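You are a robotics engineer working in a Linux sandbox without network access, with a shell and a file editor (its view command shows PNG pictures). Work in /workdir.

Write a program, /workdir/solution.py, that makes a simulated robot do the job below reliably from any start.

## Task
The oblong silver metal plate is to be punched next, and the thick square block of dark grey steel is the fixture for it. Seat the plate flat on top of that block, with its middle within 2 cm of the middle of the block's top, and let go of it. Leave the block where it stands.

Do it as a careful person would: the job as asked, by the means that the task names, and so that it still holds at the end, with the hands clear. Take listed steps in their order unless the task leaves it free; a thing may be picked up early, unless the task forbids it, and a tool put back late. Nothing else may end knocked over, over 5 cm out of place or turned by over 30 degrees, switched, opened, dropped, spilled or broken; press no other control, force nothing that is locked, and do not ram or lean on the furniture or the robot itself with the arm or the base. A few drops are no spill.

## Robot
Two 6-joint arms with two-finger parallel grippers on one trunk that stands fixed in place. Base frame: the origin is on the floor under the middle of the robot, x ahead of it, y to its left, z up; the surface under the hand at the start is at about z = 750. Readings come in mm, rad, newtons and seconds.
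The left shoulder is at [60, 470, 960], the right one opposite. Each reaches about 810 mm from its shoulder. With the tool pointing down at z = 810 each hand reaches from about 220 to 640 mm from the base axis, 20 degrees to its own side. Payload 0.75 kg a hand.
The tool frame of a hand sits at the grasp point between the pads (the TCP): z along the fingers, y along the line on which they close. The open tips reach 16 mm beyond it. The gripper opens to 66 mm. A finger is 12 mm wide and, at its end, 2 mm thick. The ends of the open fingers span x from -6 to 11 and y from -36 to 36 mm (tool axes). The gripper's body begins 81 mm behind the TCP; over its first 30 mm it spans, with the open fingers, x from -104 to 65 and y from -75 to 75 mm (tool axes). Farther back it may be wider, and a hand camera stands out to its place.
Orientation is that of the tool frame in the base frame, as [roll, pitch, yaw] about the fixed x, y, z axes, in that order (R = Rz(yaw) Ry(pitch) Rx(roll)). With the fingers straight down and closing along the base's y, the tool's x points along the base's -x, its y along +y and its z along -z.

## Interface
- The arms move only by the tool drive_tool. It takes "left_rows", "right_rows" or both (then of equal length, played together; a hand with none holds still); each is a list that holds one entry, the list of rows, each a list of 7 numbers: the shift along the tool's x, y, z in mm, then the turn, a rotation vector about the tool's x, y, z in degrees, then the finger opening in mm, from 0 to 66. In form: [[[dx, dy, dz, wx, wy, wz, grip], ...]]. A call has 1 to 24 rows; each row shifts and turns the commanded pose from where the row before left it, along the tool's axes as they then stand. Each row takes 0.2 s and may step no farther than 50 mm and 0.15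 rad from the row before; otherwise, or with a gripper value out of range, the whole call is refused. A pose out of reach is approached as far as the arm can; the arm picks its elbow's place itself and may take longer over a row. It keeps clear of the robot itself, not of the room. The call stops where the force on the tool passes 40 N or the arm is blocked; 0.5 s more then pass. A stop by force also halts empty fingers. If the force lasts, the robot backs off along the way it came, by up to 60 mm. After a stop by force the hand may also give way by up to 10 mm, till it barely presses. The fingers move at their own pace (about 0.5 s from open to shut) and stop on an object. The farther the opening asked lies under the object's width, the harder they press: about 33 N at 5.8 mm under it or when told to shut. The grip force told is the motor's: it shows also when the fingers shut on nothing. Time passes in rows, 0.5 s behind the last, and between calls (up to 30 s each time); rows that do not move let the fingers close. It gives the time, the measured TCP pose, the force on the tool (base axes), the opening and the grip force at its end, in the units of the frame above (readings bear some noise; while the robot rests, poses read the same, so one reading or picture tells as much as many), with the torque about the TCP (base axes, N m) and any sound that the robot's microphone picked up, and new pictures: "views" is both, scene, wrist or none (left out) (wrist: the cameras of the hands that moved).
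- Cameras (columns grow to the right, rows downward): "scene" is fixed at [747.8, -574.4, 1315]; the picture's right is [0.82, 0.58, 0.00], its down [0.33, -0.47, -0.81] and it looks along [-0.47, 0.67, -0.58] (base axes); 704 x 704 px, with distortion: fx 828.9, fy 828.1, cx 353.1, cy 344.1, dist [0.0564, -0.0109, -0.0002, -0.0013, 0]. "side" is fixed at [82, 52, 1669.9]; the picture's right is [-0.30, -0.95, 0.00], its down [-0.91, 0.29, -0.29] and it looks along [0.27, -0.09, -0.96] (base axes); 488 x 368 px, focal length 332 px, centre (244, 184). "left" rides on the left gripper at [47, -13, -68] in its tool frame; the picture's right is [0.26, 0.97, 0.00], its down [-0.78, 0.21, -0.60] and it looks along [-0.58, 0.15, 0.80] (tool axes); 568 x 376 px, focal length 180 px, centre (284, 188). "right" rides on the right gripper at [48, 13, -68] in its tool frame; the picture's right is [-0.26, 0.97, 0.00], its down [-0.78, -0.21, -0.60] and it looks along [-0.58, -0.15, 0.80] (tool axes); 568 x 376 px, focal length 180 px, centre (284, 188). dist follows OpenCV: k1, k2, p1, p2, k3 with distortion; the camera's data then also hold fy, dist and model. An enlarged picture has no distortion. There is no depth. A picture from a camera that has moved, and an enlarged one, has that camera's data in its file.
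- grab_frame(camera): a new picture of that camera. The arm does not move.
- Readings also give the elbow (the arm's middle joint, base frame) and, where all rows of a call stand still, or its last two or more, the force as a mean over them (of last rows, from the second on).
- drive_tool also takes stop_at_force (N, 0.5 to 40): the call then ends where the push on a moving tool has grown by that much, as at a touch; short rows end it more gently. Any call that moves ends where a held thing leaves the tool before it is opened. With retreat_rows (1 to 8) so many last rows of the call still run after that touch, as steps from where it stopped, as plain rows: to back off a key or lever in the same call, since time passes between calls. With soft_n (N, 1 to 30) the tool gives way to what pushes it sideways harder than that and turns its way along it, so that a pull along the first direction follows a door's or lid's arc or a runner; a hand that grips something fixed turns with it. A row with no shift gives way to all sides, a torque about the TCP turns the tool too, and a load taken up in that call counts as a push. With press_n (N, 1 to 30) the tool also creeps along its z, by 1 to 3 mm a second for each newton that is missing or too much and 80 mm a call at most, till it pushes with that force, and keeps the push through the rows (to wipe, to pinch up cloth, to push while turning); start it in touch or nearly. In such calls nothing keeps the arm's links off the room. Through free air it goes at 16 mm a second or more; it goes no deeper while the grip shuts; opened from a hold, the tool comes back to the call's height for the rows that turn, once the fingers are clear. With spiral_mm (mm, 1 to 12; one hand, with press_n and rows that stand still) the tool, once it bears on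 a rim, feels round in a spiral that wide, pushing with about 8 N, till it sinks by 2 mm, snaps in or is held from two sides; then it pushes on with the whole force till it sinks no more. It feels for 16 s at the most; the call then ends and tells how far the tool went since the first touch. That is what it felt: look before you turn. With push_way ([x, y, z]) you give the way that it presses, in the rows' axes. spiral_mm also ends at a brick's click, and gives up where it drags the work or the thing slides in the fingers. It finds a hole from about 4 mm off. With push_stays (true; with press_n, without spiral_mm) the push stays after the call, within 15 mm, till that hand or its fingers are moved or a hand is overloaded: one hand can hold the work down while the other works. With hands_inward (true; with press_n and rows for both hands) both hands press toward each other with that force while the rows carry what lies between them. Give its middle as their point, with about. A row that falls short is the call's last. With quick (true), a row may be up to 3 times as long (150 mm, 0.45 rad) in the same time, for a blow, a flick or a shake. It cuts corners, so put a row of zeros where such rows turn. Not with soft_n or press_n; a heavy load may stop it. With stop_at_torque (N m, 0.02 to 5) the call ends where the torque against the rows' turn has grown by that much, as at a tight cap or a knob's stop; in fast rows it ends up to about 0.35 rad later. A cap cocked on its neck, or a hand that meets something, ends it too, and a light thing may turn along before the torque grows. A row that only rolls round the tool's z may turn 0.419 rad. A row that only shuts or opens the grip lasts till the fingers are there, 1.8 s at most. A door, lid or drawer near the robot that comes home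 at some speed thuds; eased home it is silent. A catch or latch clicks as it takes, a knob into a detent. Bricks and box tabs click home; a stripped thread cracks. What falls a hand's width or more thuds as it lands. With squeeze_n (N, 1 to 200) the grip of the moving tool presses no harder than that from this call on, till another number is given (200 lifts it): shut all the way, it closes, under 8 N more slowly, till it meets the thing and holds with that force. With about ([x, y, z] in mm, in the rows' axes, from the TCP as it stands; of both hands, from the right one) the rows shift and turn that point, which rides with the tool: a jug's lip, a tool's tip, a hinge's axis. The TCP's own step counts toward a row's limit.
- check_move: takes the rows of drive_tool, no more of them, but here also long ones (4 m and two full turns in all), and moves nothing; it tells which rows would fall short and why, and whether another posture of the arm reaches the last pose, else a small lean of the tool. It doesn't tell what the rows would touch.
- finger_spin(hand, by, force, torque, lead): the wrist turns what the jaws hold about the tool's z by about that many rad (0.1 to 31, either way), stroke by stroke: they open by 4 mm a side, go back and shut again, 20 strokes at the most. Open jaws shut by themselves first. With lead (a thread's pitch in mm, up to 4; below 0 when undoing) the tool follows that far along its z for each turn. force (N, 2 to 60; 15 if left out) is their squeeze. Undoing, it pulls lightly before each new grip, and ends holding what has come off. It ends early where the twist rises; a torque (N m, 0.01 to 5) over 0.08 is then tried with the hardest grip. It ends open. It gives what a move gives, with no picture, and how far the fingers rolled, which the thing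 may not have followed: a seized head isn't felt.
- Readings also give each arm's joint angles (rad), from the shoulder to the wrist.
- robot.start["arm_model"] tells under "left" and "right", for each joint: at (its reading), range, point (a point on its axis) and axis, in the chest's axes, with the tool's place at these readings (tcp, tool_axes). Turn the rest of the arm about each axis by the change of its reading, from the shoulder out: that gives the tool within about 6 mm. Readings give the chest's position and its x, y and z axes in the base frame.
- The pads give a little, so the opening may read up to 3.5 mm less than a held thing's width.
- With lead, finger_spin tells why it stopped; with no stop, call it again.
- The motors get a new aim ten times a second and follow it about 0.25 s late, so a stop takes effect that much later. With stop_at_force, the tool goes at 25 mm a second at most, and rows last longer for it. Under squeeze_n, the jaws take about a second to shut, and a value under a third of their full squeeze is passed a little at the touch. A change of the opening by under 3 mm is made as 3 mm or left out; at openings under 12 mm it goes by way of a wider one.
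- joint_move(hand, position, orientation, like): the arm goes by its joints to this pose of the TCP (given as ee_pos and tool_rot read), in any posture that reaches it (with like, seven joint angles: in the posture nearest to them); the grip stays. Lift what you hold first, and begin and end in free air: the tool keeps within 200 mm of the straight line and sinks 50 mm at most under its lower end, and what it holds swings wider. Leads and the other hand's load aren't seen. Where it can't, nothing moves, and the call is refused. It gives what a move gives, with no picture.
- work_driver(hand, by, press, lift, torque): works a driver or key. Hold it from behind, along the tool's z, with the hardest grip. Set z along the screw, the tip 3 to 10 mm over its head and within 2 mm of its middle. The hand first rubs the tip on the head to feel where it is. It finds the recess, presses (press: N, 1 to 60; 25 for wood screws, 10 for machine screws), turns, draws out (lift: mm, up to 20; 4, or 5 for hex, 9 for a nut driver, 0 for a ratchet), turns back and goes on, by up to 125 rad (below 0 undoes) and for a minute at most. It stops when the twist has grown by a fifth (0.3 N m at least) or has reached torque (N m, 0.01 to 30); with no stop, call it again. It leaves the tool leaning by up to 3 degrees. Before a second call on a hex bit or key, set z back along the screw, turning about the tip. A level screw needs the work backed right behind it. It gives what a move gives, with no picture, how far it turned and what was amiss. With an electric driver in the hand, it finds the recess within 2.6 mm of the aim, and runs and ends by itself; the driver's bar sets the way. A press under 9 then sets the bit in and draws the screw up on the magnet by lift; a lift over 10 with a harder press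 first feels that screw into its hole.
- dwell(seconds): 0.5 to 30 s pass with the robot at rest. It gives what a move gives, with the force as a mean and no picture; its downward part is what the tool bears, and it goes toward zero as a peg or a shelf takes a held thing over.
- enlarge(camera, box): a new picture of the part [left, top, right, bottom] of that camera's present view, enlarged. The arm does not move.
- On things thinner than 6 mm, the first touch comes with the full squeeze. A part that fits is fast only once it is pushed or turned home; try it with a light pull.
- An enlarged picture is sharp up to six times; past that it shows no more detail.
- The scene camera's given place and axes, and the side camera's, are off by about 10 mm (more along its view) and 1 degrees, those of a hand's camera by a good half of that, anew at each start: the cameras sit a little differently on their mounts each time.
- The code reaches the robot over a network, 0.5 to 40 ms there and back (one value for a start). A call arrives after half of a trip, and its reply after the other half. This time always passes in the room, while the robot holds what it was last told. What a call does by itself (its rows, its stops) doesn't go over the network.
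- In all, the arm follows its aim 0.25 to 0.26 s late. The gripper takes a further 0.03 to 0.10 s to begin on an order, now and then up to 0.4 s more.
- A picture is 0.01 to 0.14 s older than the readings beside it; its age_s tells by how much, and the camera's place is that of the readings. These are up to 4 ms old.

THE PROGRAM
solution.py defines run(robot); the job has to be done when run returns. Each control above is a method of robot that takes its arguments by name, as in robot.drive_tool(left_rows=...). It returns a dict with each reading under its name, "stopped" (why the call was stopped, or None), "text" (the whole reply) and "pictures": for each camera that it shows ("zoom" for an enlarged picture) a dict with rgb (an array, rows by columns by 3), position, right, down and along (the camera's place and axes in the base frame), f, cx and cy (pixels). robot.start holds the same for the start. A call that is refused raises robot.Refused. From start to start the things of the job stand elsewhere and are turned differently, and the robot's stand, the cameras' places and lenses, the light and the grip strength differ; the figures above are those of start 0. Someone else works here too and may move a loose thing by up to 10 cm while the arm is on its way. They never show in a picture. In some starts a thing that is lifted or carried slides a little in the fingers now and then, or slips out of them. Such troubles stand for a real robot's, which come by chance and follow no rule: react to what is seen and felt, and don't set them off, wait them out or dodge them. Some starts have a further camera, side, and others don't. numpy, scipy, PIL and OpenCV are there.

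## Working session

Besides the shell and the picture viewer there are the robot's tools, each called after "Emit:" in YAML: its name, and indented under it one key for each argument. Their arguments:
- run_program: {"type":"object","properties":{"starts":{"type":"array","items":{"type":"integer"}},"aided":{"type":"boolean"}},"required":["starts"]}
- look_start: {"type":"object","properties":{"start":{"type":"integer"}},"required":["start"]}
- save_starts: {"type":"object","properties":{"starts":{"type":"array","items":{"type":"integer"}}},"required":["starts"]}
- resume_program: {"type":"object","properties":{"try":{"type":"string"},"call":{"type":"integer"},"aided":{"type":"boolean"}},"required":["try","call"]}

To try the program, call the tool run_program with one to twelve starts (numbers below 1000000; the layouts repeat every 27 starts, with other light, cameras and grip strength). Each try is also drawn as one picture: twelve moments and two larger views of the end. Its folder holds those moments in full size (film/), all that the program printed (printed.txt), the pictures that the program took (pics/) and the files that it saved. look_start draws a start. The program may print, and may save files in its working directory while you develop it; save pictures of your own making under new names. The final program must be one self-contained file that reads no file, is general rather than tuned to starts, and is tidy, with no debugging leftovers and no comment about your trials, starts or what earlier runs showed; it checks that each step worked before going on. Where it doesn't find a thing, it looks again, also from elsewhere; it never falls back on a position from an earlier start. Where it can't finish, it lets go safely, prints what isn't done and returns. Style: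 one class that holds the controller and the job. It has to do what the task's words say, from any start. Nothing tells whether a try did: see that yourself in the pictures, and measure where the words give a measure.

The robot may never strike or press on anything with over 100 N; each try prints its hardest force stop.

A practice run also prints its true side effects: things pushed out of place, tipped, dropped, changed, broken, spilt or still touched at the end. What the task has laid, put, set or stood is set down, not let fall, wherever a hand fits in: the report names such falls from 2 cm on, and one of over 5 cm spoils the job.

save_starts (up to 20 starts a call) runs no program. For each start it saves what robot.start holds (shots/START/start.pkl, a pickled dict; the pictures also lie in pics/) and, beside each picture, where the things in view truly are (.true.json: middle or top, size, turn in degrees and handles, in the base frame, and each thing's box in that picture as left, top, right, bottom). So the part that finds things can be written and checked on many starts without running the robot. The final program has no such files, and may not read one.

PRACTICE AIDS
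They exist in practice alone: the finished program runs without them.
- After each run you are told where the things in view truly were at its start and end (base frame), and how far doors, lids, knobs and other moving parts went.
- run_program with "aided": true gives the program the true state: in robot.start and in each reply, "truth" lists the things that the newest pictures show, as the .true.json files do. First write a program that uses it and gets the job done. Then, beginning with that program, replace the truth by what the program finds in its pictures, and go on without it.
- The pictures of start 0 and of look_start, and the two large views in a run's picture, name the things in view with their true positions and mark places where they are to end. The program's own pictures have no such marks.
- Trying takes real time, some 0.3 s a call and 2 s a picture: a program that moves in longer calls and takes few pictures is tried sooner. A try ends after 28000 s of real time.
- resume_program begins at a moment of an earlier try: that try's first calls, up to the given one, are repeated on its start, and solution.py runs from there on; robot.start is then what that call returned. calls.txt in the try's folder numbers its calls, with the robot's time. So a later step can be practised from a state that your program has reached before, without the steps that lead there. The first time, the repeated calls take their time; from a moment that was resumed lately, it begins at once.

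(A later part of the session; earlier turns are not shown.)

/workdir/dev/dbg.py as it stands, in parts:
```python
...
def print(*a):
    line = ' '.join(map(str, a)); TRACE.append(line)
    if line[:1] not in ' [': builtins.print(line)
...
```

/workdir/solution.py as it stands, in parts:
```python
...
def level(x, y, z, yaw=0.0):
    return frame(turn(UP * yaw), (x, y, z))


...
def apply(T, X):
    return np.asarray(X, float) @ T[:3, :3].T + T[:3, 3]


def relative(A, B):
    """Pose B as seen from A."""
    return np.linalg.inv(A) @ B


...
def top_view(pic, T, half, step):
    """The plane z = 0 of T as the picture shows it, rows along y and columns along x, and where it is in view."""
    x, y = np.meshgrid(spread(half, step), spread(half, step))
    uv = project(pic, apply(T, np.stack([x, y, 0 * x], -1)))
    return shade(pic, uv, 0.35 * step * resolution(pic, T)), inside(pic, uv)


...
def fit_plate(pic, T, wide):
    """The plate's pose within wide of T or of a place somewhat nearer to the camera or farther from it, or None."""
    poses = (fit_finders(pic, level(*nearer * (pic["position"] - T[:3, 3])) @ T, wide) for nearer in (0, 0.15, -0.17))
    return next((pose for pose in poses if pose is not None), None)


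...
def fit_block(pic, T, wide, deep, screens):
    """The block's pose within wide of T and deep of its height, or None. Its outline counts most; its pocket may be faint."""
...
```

View /workdir/runs/042_start109/film.png

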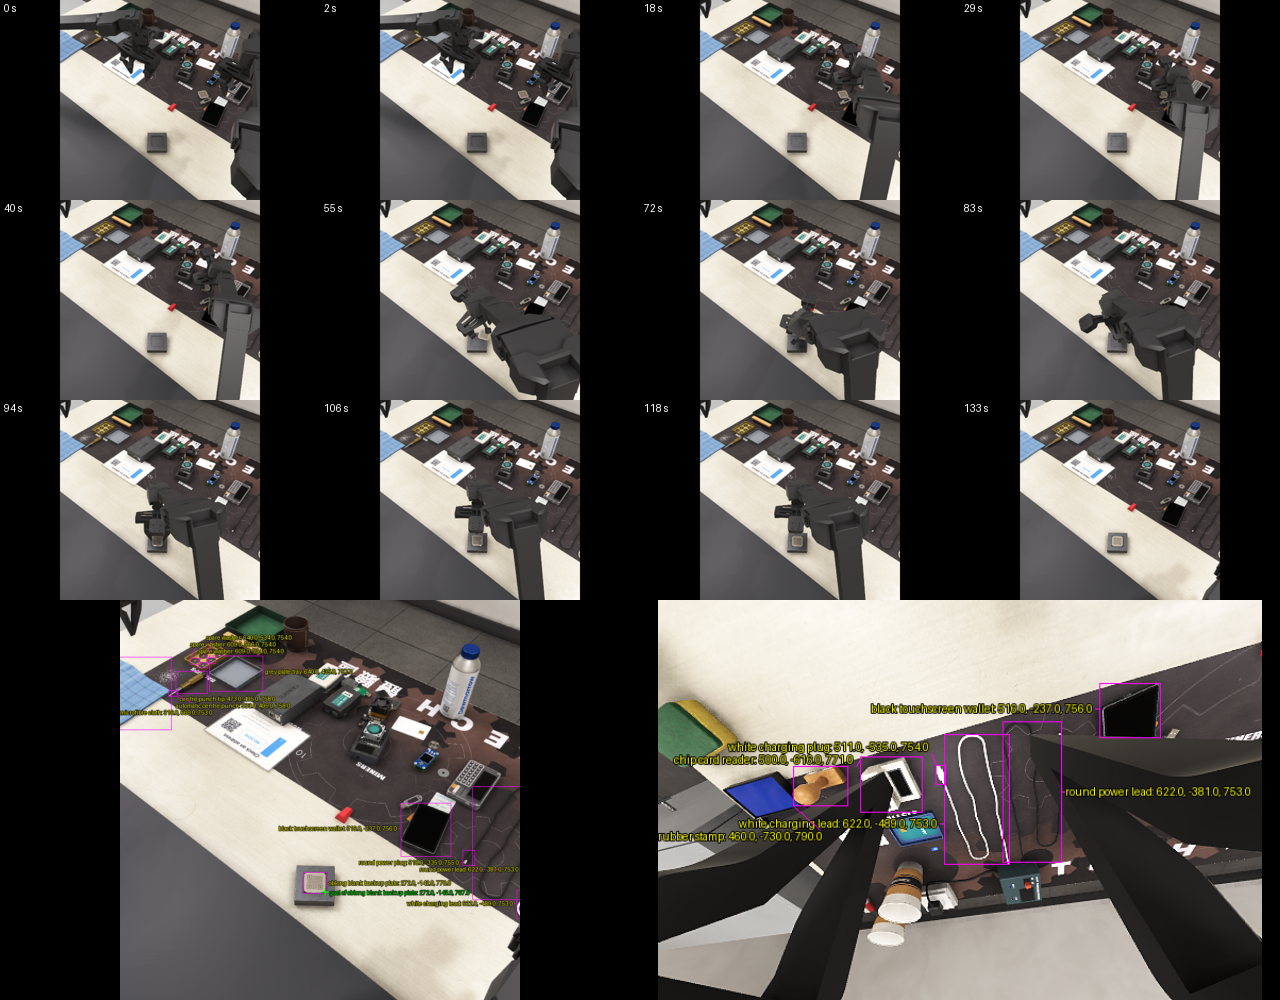

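View /workdir/runs/042_start108/film.png

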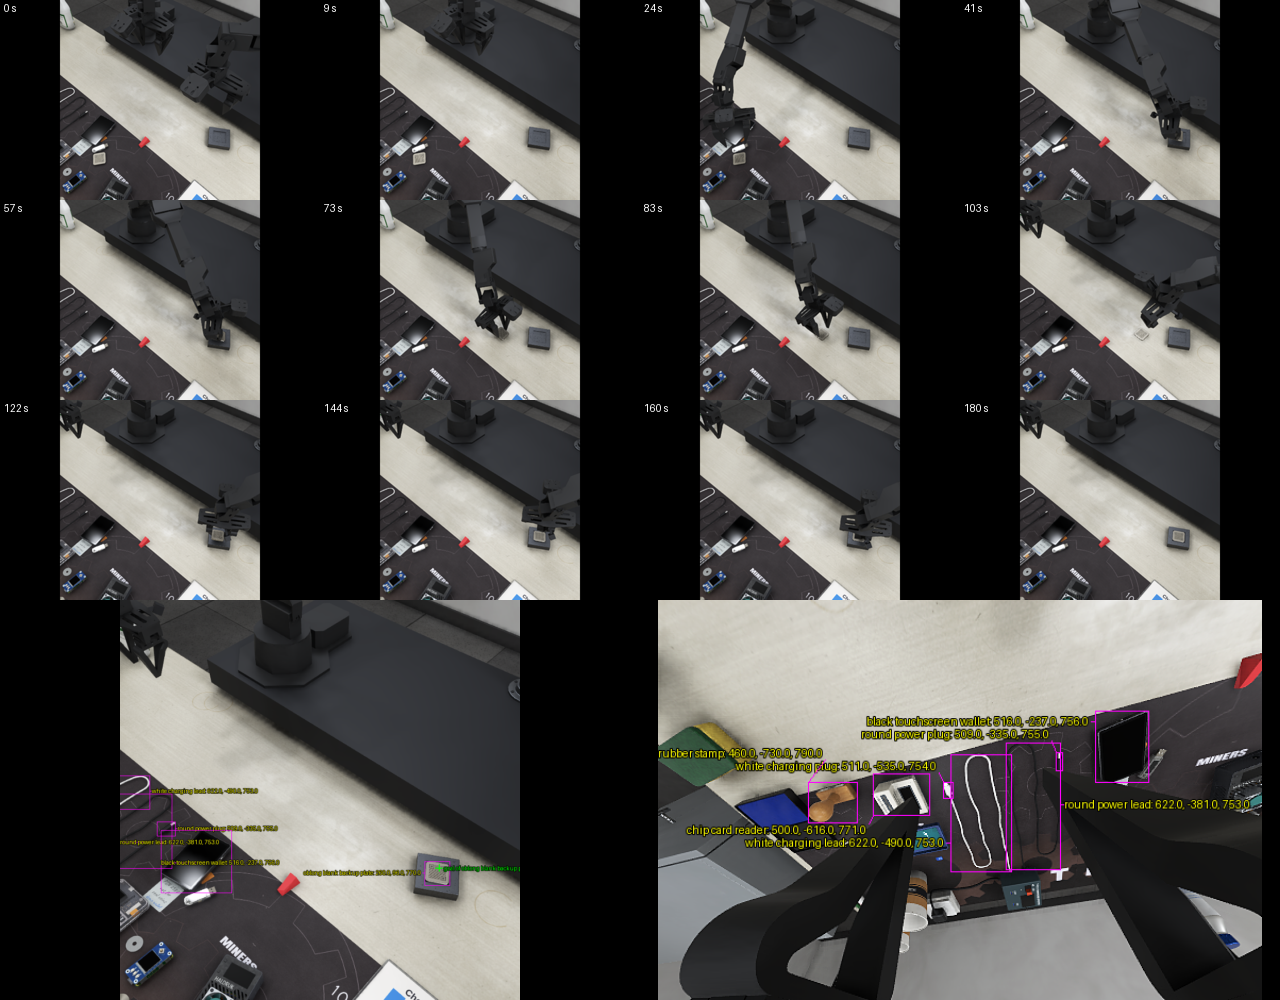

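```bash
cd /workdir && ls runs/042_start108 runs/042_start108/pics; cat runs/042_start108/calls.txt | cut -c1-150 | sed -n 40,135p; echo; cut -c1-150 runs/042_start109/calls.txt | sed -n 30,70p
```

```text
runs/042_start108:
calls.txt
film
film.png
pics
printed.txt
solution.py

runs/042_start108/pics:
000_left.json
000_left.png
000_right.json
000_right.png
000_scene.json
000_scene.png
000_side.json
000_side.png
001_scene.json
001_scene.png
002_zoom.json
002_zoom.png
003_scene.json
003_scene.png
004_zoom.json
004_zoom.png
008_right.json
008_right.png
009_zoom.json
009_zoom.png
012_right.json
012_right.png
013_zoom.json
013_zoom.png
016_zoom.json
016_zoom.png
019_zoom.json
019_zoom.png
021_zoom.json
021_zoom.png
038_zoom.json
038_zoom.png
041_zoom.json
041_zoom.png
043_zoom.json
043_zoom.png
050_zoom.json
050_zoom.png
051_zoom.json
051_zoom.png
068_zoom.json
068_zoom.png
072_right.json
072_right.png
108_left.json
108_left.png
109_zoom.json
109_zoom.png
111_left.json
111_left.png
112_zoom.json
112_zoom.png
116_zoom.json
116_zoom.png
118_zoom.json
118_zoom.png
120_zoom.json
120_zoom.png
137_zoom.json
137_zoom.png
140_zoom.json
140_zoom.png
142_zoom.json
142_zoom.png
155_zoom.json
155_zoom.png
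157_zoom.json
157_zoom.png
164_zoom.json
164_zoom.png
169_zoom.json
169_zoom.png
208_zoom.json
208_zoom.png
40 44.9 s drive_tool
41 45.6 s drive_tool
42 46.4 s drive_tool
43 46.4 s enlarge
44 46.7 s enlarge
45 47.9 s drive_tool
46 48.6 s drive_tool
47 49.3 s drive_tool
48 50.0 s drive_tool
49 50.8 s drive_tool
50 51.5 s drive_tool
51 52.2 s drive_tool
52 52.9 s drive_tool
53 53.7 s drive_tool
54 54.4 s drive_tool
55 55.1 s drive_tool
56 55.8 s drive_tool
57 56.6 s drive_tool
58 57.3 s drive_tool
59 57.3 s enlarge
60 58.5 s drive_tool
61 62.3 s drive_tool
62 62.3 s grab_frame
63 64.1 s drive_tool
64 65.6 s drive_tool
65 66.3 s drive_tool
66 67.1 s drive_tool
67 67.8 s drive_tool
68 68.5 s drive_tool
69 69.2 s drive_tool
70 70.0 s drive_tool
71 70.7 s drive_tool
72 71.4 s drive_tool
73 72.1 s drive_tool
74 72.9 s drive_tool
75 73.6 s drive_tool
76 74.3 s drive_tool
77 75.0 s drive_tool
78 75.8 s drive_tool
79 76.5 s drive_tool
80 77.2 s drive_tool
81 77.9 s drive_tool
82 78.6 s drive_tool
83 79.4 s drive_tool
84 81.3 s drive_tool
85 82.2 s drive_tool
86 83.0 s drive_tool
87 84.1 s drive_tool
88 85.9 s drive_tool
89 91.2 s drive_tool
90 92.0 s drive_tool
91 96.6 s drive_tool
92 96.6 s grab_frame
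93 96.7 s enlarge
94 100.7 s drive_tool
95 100.7 s grab_frame
96 100.8 s enlarge
97 102.9 s drive_tool
98 104.0 s drive_tool
99 104.0 s enlarge
100 105.6 s drive_tool
101 105.6 s enlarge
102 107.0 s drive_tool
103 107.0 s enlarge
104 107.8 s drive_tool
105 108.5 s drive_tool
106 109.2 s drive_tool
107 110.0 s drive_tool
108 110.7 s drive_tool
109 111.4 s drive_tool
110 112.1 s drive_tool
111 112.9 s drive_tool
112 113.6 s drive_tool
113 114.3 s drive_tool
114 115.0 s drive_tool
115 116.7 s drive_tool
116 117.6 s drive_tool
117 118.3 s drive_tool
118 118.3 s enlarge
119 122.1 s drive_tool
120 122.1 s enlarge
121 123.6 s drive_tool
122 123.6 s enlarge
123 124.6 s drive_tool
124 125.4 s drive_tool
125 126.1 s drive_tool
126 126.8 s drive_tool
127 127.5 s drive_tool
128 128.3 s drive_tool
129 129.0 s drive_tool
130 129.7 s drive_tool
131 130.6 s drive_tool
132 131.4 s drive_tool
133 132.1 s drive_tool
134 132.1 s enlarge
135 133.2 s drive_tool

30 32.9 s drive_tool
31 33.6 s drive_tool
32 34.4 s drive_tool
33 35.3 s drive_tool
34 36.1 s drive_tool
35 36.8 s drive_tool
36 37.9 s drive_tool
37 39.0 s drive_tool
38 39.8 s drive_tool
39 39.8 s enlarge
40 45.1 s drive_tool
41 47.3 s drive_tool
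42 49.5 s drive_tool
43 55.5 s drive_tool
44 58.0 s drive_tool
45 58.0 s grab_frame
46 58.1 s enlarge
47 59.5 s drive_tool
48 59.5 s grab_frame
49 59.6 s enlarge
50 62.1 s drive_tool
51 64.2 s drive_tool
52 64.2 s enlarge
53 66.0 s drive_tool
54 66.0 s enlarge
55 67.3 s drive_tool
56 67.3 s enlarge
57 68.1 s drive_tool
58 68.8 s drive_tool
59 69.5 s drive_tool
60 70.3 s drive_tool
61 71.0 s drive_tool
62 71.7 s drive_tool
63 72.4 s drive_tool
64 73.1 s drive_tool
65 74.0 s drive_tool
66 74.8 s drive_tool
67 75.5 s drive_tool
68 76.6 s drive_tool
69 77.5 s drive_tool
70 77.5 s enlarge
```

```bash
cd /workdir && cat > dev/ends.py <<'E'
import sys, glob, cv2, numpy as np
tiles=[]
for d in sorted(glob.glob(f'runs/{sys.argv[1]}_start*')):
    z=sorted(glob.glob(d+'/pics/*_zoom.png'))[-1]
    im=cv2.imread(z); im=cv2.resize(im,(400,int(400*im.shape[0]/im.shape[1])),interpolation=cv2.INTER_AREA)
    t=np.zeros((270,400,3),np.uint8); t[:min(270,len(im))]=im[:270]
    cv2.putText(t,d.split('start')[1],(5,20),0,0.7,(0,255,255),2); tiles.append(t)
while len(tiles)%3: tiles.append(np.zeros_like(tiles[0]))
cv2.imwrite('dev/ends.png',np.vstack([np.hstack(tiles[i:i+3]) for i in range(0,len(tiles),3)]))
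E
python3 dev/ends.py 042
python3 - <<'E'
import cv2,numpy as np
f=lambda n: cv2.resize(cv2.imread(f'/workdir/runs/042_start108/pics/{n}_zoom.png'),(568,376))
cv2.imwrite('/workdir/dev/m1.png',np.vstack([np.hstack([f('041'),f('043')]),np.hstack([f('051'),f('068')])]))
E
```

```text
(no output)
```

View /workdir/dev/ends.png

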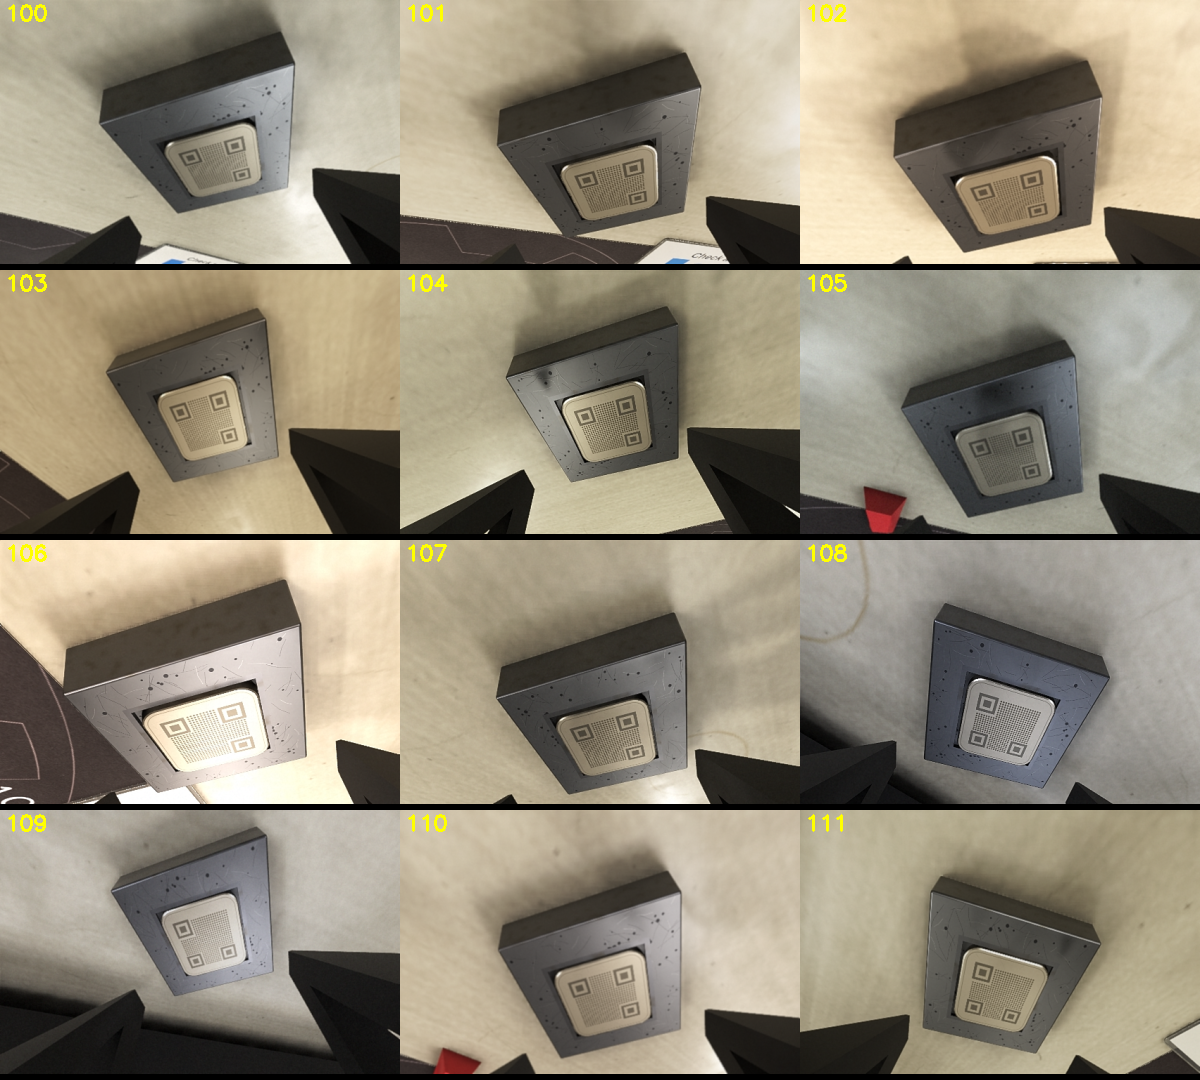

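View /workdir/dev/m1.png

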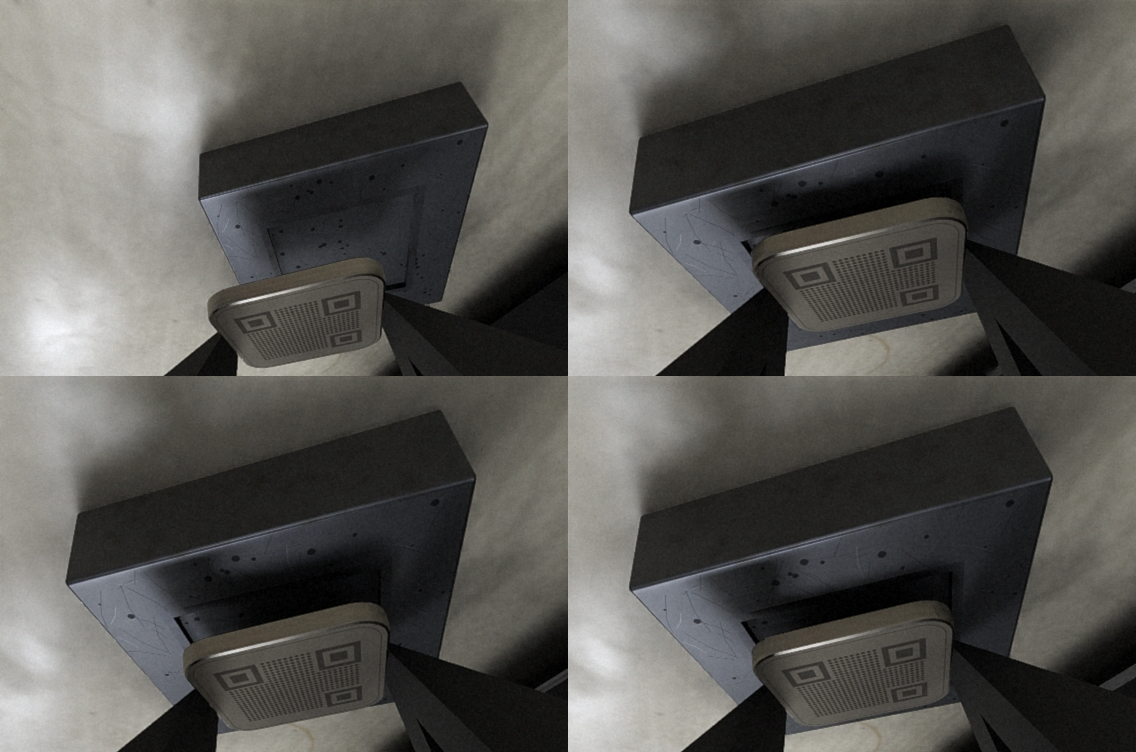

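```bash
cd /workdir && cat runs/042_start108/pics/041_zoom.json; cat > dev/t60.py <<'E'
import sys, json, cv2, numpy as np
sys.path.insert(0,'/workdir')
import solution as S
from scipy.spatial.transform import Rotation
np.set_printoptions(precision=1, suppress=True, linewidth=200)
def eul(T): return np.degrees(Rotation.from_matrix(T[:3, :3]).as_euler('ZYX'))
def load(p):
    j=json.load(open(p+'.json')); pic={k:(np.array(v) if isinstance(v,list) else v) for k,v in j.items()}
    pic['rgb']=cv2.imread(p+'.png')[...,::-1].copy(); return pic
if __name__=='__main__':
  B=S.level(259,98,770,np.radians(-58))
  for n in ['009','041','043','050','051','068']:
    pic=load(f'runs/042_start108/pics/{n}_zoom')
    P=None
    if n!='009':
        for z in (800,785,775):
            for yaw in (-58,):
                P=S.fit_plate(pic,S.level(262,92,z,np.radians(yaw)),25)
                if P is not None: break
            if P is not None: break
    scr=[S.apply(P,S.PLATE_BODY)] if P is not None else []
    M=S.fit_block(pic,B,22,25,scr)
    print(n,'P',None if P is None else (P[:3,3],eul(P)),'B',None if M is None else (M[:3,3],eul(M),np.median(S.top_view(pic,M,30,3)[0])))
    if M is not None and P is not None: D=S.relative(M,P); print('    rel',D[:3,3],eul(D)); B=M
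    elif M is not None: B=M
E
python3 dev/t60.py
```

```text
{"position": [303.3, 27.4, 859.5], "right": [-0.9398, -0.3344, 0.0709], "down": [-0.114, 0.5022, 0.8572], "along": [-0.3222, 0.7975, -0.5101], "f": 377.9, "cx": 272.5, "cy": 344.1, "age_s": 0.111}009 P None B (array([260.7, 114.9, 777.9]), array([-56.9,   0.3,   1.5]), np.float32(4.2810125))
041 P (array([264.2, 101.3, 807.2]), array([-146.6,    1.6,    6.8])) B (array([244.4, 104.5, 775.2]), array([-57.9,   1.1,   1.2]), np.float32(4.1735077))
    rel [12.6 15.7 31.9] [-88.7   0.3   7.9]
043 P (array([245.8,  99.7, 783.1]), array([-148.2,    0.4,    5.2])) B (array([244.2, 105.1, 775.3]), array([-57.1,  -0.5,   0.5]), np.float32(4.333669))
    rel [ 5.5 -1.4  7.7] [-91.1  -0.2   4.7]
050 P (array([245. , 103. , 786.2]), array([-147.2,    1.7,    5.7])) B (array([244.2, 104.8, 775.6]), array([-57.1,   0.8,   0.3]), np.float32(4.3716))
    rel [ 1.8 -0.2 10.6] [-90.2   1.4   6.5]
051 P (array([245. , 103. , 786.2]), array([-147.2,    1.7,    5.7])) B (array([244. , 104.8, 775.2]), array([-57.1,  -0.3,   0.9]), np.float32(4.2778263))
    rel [ 2.1  0.1 11. ] [-90.1   0.8   5.4]
068 P (array([244.4, 105.3, 783.1]), array([-147.4,    1.2,    5. ])) B (array([244. , 105. , 775.3]), array([-57.3,  -0.5,   0.7]), np.float32(4.3226433))
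    rel [0.  0.6 7.8] [-90.1   0.5   4.5]
```

```bash
cd /workdir && cat dev/sol.py dev/cls.py dev/dbg.py > solution.py
```

```text
(no output)
```

Emit:
run_program:
  starts: [108]
  aided: true

```text
start 108: the program ran to its end; ended at 110 s after 116 calls; force stops 0; side effects: none; picture: runs/043_start108/film.png
truly, at the start (base frame, mm): oblong blank backup plate middle [583.0, -148.0, 753.0], turned 143.0 degrees; punching block seat top [259.0, 98.0, 767.0], turned -58.0 degrees; steel punching block middle [259.0, 98.0, 760.0], turned -148.0 degrees; red display wedge middle [444.0, -85.0, 759.0], turned 180.0 degrees; touchscreen wallet side button middle [481.0, -207.0, 757.0], slid to -0.0 (shut 0.0, open 0.0); laminated guide board middle [507.0, 230.0, 752.0], turned 180.0 degrees; black touchscreen wallet middle [516.0, -237.0, 756.0], turned -169.0 degrees; orange opening pick middle [527.0, -204.0, 751.0], turned 176.0 degrees; cased miner reset button middle [606.0, -50.0, 778.0], slid to -0.0 (shut 0.0, open 1.0); clear usb dongle middle [558.0, -177.0, 755.0], turned 68.0 degrees; cased miner page button middle [623.0, -45.0, 778.0], slid to -0.0 (shut 0.0, open 1.0); round power plug middle [509.0, -335.0, 755.0], turned 90.0 degrees; cased miner middle [640.0, -12.0, 772.0], turned -165.0 degrees; cased miner fan middle [661.0, -6.0, 784.0], turned to 0.0 degrees (shut 0.0, open 360.0); grey node computer middle [637.0, 242.0, 772.0], turned 178.0 degrees; handwritten note card middle [595.0, -229.0, 751.0], turned -176.0 degrees
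truly, at the end (base frame, mm): oblong blank backup plate middle [259.0, 100.0, 770.0], turned -147.0 degrees; punching block seat top [259.0, 99.0, 767.0], turned -57.0 degrees; white charging plug middle [511.0, -535.0, 754.0], turned 90.0 degrees; automatic centre punch middle [533.0, 495.0, 758.0], turned 180.0 degrees; chip card reader middle [500.0, -616.0, 771.0], turned 180.0 degrees; round power plug middle [509.0, -335.0, 755.0], turned 90.0 degrees; microfibre cloth middle [316.0, 669.0, 753.0], its own corners [[145.0, 833.0, 753.0], [154.0, 509.0, 754.0], [477.0, 512.0, 754.0], [468.0, 835.0, 755.0]], 100% lying open; spare washer middle [609.0, 534.0, 754.0], turned -95.0 degrees; white charging lead middle [622.0, -490.0, 753.0]; rubber stamp middle [460.0, -730.0, 790.0], turned -90.0 degrees; spare washer middle [609.0, 566.0, 754.0], turned -146.0 degrees; round power lead middle [622.0, -381.0, 753.0]; grey plate tray middle [640.0, 435.0, 757.0], turned 180.0 degrees; spare washer middle [640.0, 534.0, 754.0], turned -112.0 degrees; black touchscreen wallet middle [516.0, -237.0, 756.0], turned -169.0 degrees; yellow washer tray middle [640.0, 550.0, 757.0], turned 180.0 degrees
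truly, parts that move: touchscreen wallet side button slides from 0 (shut) to 0 (open) mm: -0 at the start, -0 to -0 on the way, -0 at the end; cased miner reset button slides from 0 (shut) to 1 (open) mm: -0 at the start, -0 to -0 on the way, -0 at the end; cased miner page button slides from 0 (shut) to 1 (open) mm: -0 at the start, -0 to -0 on the way, -0 at the end; cased miner fan turns from 0 (shut) to 360 (open) degrees: 0 at the start, 0 to 0 on the way, 0 at the end; signer select button slides from 0 (shut) to 0 (open) mm: -0 at the start, -0 to -0 on the way, -0 at the end; wallet on key slides from 0 (shut) to 1 (open) mm: -0 at the start, -0 to -0 on the way, -0 at the end; wallet ok key slides from 0 (shut) to 1 (open) mm: -0 at the start, -0 to -0 on the way, -0 at the end; wallet f key slides from 0 (shut) to 1 (open) mm: -0 at the start, -0 to -0 on the way, -0 at the end
The plate is seated in the block.
calls 116 time 110.4
```

```bash
cd /workdir && cat dev/sol.py dev/cls.py > solution.py; cut -c1-260 runs/043_start108/trace.txt | sed -n '/== carry/,/== set_aside/p' | head -40
```

```text
[40 42s] == carry right
  move [276.  99. 819.] lean 25 miss [ 2.7 -2.2 -5.6] [-0.9 -0.9 -0. ] push 4.2 F [-12.6, -25.6, 2.3]
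  see#42 right block B [247.2 103.8 774.7] [122.   -1.   -1.6] rel [-11.2 -18.6  30.1] [ 1.1  8.2 -0.3] tip [-3.7  0.1 -3.3] TRUE [281.0, 97.0, 798.0] -148.0 7 B [259.0, 98.0] -148.0
[42 46s] == lower right
  move [260.  92. 799.] lean 25 miss [ 0.4 -0.4 -8. ] [-0.4  0.2  0.2] push -7.8 F [13.5, 24.6, -7.2]
  see#44 right block B [246.8 104.4 774.8] [122.8   0.6  -0.7] rel [-6.8  0.4  8.5] [-0.6  4.6 -0.4] tip [-3.7  0.2 -3.3] TRUE [262.0, 92.0, 776.0] -149.0 5 B [259.0, 98.0] -148.0
    free 4.5 steps 0.1/0.2/-8.9 0.1/0.1/-8.1 0.1/-0.2/-8.1 0.0/0.6/-7.0 0.1/2.5/-5.8
  creep 5 False left [-0.3  0.4 -1.3] [-1.6  0.8  0.1] F [-3.5, -8.0, -6.1]
  see#50 right block B [246.8 104.2 774.9] [122.7  -0.3  -0.9] rel [-2.2 -0.4 11.5] [-0.   5.9 -1.3] tip [-3.7  0.1 -3.3] TRUE [261.0, 96.0, 780.0] -148.0 6 B [259.0, 98.0] -148.0
    free 4.5 steps -1.5/1.9/-3.8 -2.0/1.4/-3.8 -2.0/0.4/-2.3 -1.9/0.1/-1.1 -1.9/-0.4/-1.7 -1.9/-0.2/-1.1 -1.9/-0.1/-0.1 -2.0/-0.1/1.2 -2.0/-0.2/2.4 -2.0/-0.1/2.9 -2.0/-1.8/4.2 -1.8/-0.8/4.5 -1.6/-1.6/4.0
  creep 13 False left [ 0.6 -0.3 -1.1] [-0.4  0.3 -0.1] F [-6.0, -10.5, 3.7]
  see#64 right block B [246.7 104.1 774.8] [122.8   0.5  -0.7] rel [-2.9  0.2 10.2] [-0.2  5.1 -0.7] tip [-3.7  0.1 -3.3] TRUE [260.0, 95.0, 778.0] -148.0 5 B [259.0, 98.0] -148.0
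    free 4.5 steps -1.8/-3.9/5.0 -1.5/-1.3/4.6 -1.6/-0.5/6.0 -1.2/-0.0/7.0 -0.9/0.1/6.3 -1.1/0.0/6.6 -1.0/-0.1/6.8 -0.9/-0.1/6.0 -1.2/0.0/7.0 -0.9/-0.1/6.4 -1.1/0.0/7.9 -0.6/0.0/9.1 0.1/0.0/8.7 0.1/-0.3/7.9
  creep 14 True left [-0.  -0.4 -3.8] [-0.1  0.2 -0.2] F [-3.4, -9.1, 7.7]
  see#79 right block B [246.5 104.4 774.4] [123.1   0.6  -0.8] rel [-1.6  0.3  4.4] [-0.1  5.9 -0.1] tip [-3.7  0.1 -3.3] TRUE [260.0, 96.0, 772.0] -148.0 6 B [259.0, 98.0] -148.0
  grip 48.0 47.6 0.7
[81 76s] == work_home right
  move [260.  93. 829.] lean 19 miss [ 1.3 -2.4 -1.8] [-0.3  0.2 -0.4] push -1.6 F [-7.5, -17.2, -3.5]
  see#84 right block B [246.8 104.9 773.5] [122.6  -0.2  -0.7] rel [-1.4  0.3  3.5] [0.2 4.1 0.2] TRUE [259.0, 96.0, 771.0] -148.0 4 B [259.0, 98.0] -148.0
  grip 0 0.0 16.3
  move [269.  80. 798.] lean 20 miss [-1.4  4.   8.3] [ 1.  -0.4  0.5] push 3.8 F [1.2, 4.6, 4.1]
    free 4.5 steps -1.9/-0.2/4.1 -1.8/-0.4/3.9 -1.8/-1.6/3.7 -1.9/-1.8/4.1 -1.8/-3.8/3.9 -1.9/-0.0/5.3 -1.5/-1.6/6.2 -1.2/-2.1/4.9 -1.6/-0.2/4.7 -1.6/-1.9/4.4 -1.7/-1.3/4.9 -1.6/-0.7/4.7 -1.6/-0.5/6.8 -1.0/0.0/7.5 -0.8/0.1/8.9
  creep 15 True left [ -0.4   0.5 -11.3] [-0.3  0.1  0.2] F [-11.0, -21.2, 8.2]
    free 4.5 steps -0.0/0.0/10.2 -0.0/0.1/10.1 -0.0/-0.1/10.2 -0.0/-2.6/8.6 -0.0/0.1/8.3 -0.6/-0.0/9.2 0.0/0.3/8.6
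  creep 7 True left [ 0.4  0.9 -2.8] [-0.3  0.1 -0.1] F [0.4, -7.6, 8.4]
  move [261.  92. 828.] lean 20 miss [ 1.8 -2.9 -5.2] [-0.8  0.1 -0.4] push -6.9 F [-1.7, -3.9, -7.3]
  see#113 right block B [246.6 106.2 773.7] [123.1  -0.1  -0.8] rel [ 0.2 -0.9  2.2] [0.2 0.5 0.3] TRUE [259.0, 100.0, 770.0] -147.0 0 B [259.0, 99.0] -147.0
[113 102s] == withdraw right
  move [ 388. -476.  998.] lean 0 miss [-3.5  0.  -7.7] [2.4 0.7 0.2] push 4.4 F [-13.0, 1.2, -4.8]
The plate is seated in the block.
calls 116 time 110.4
```

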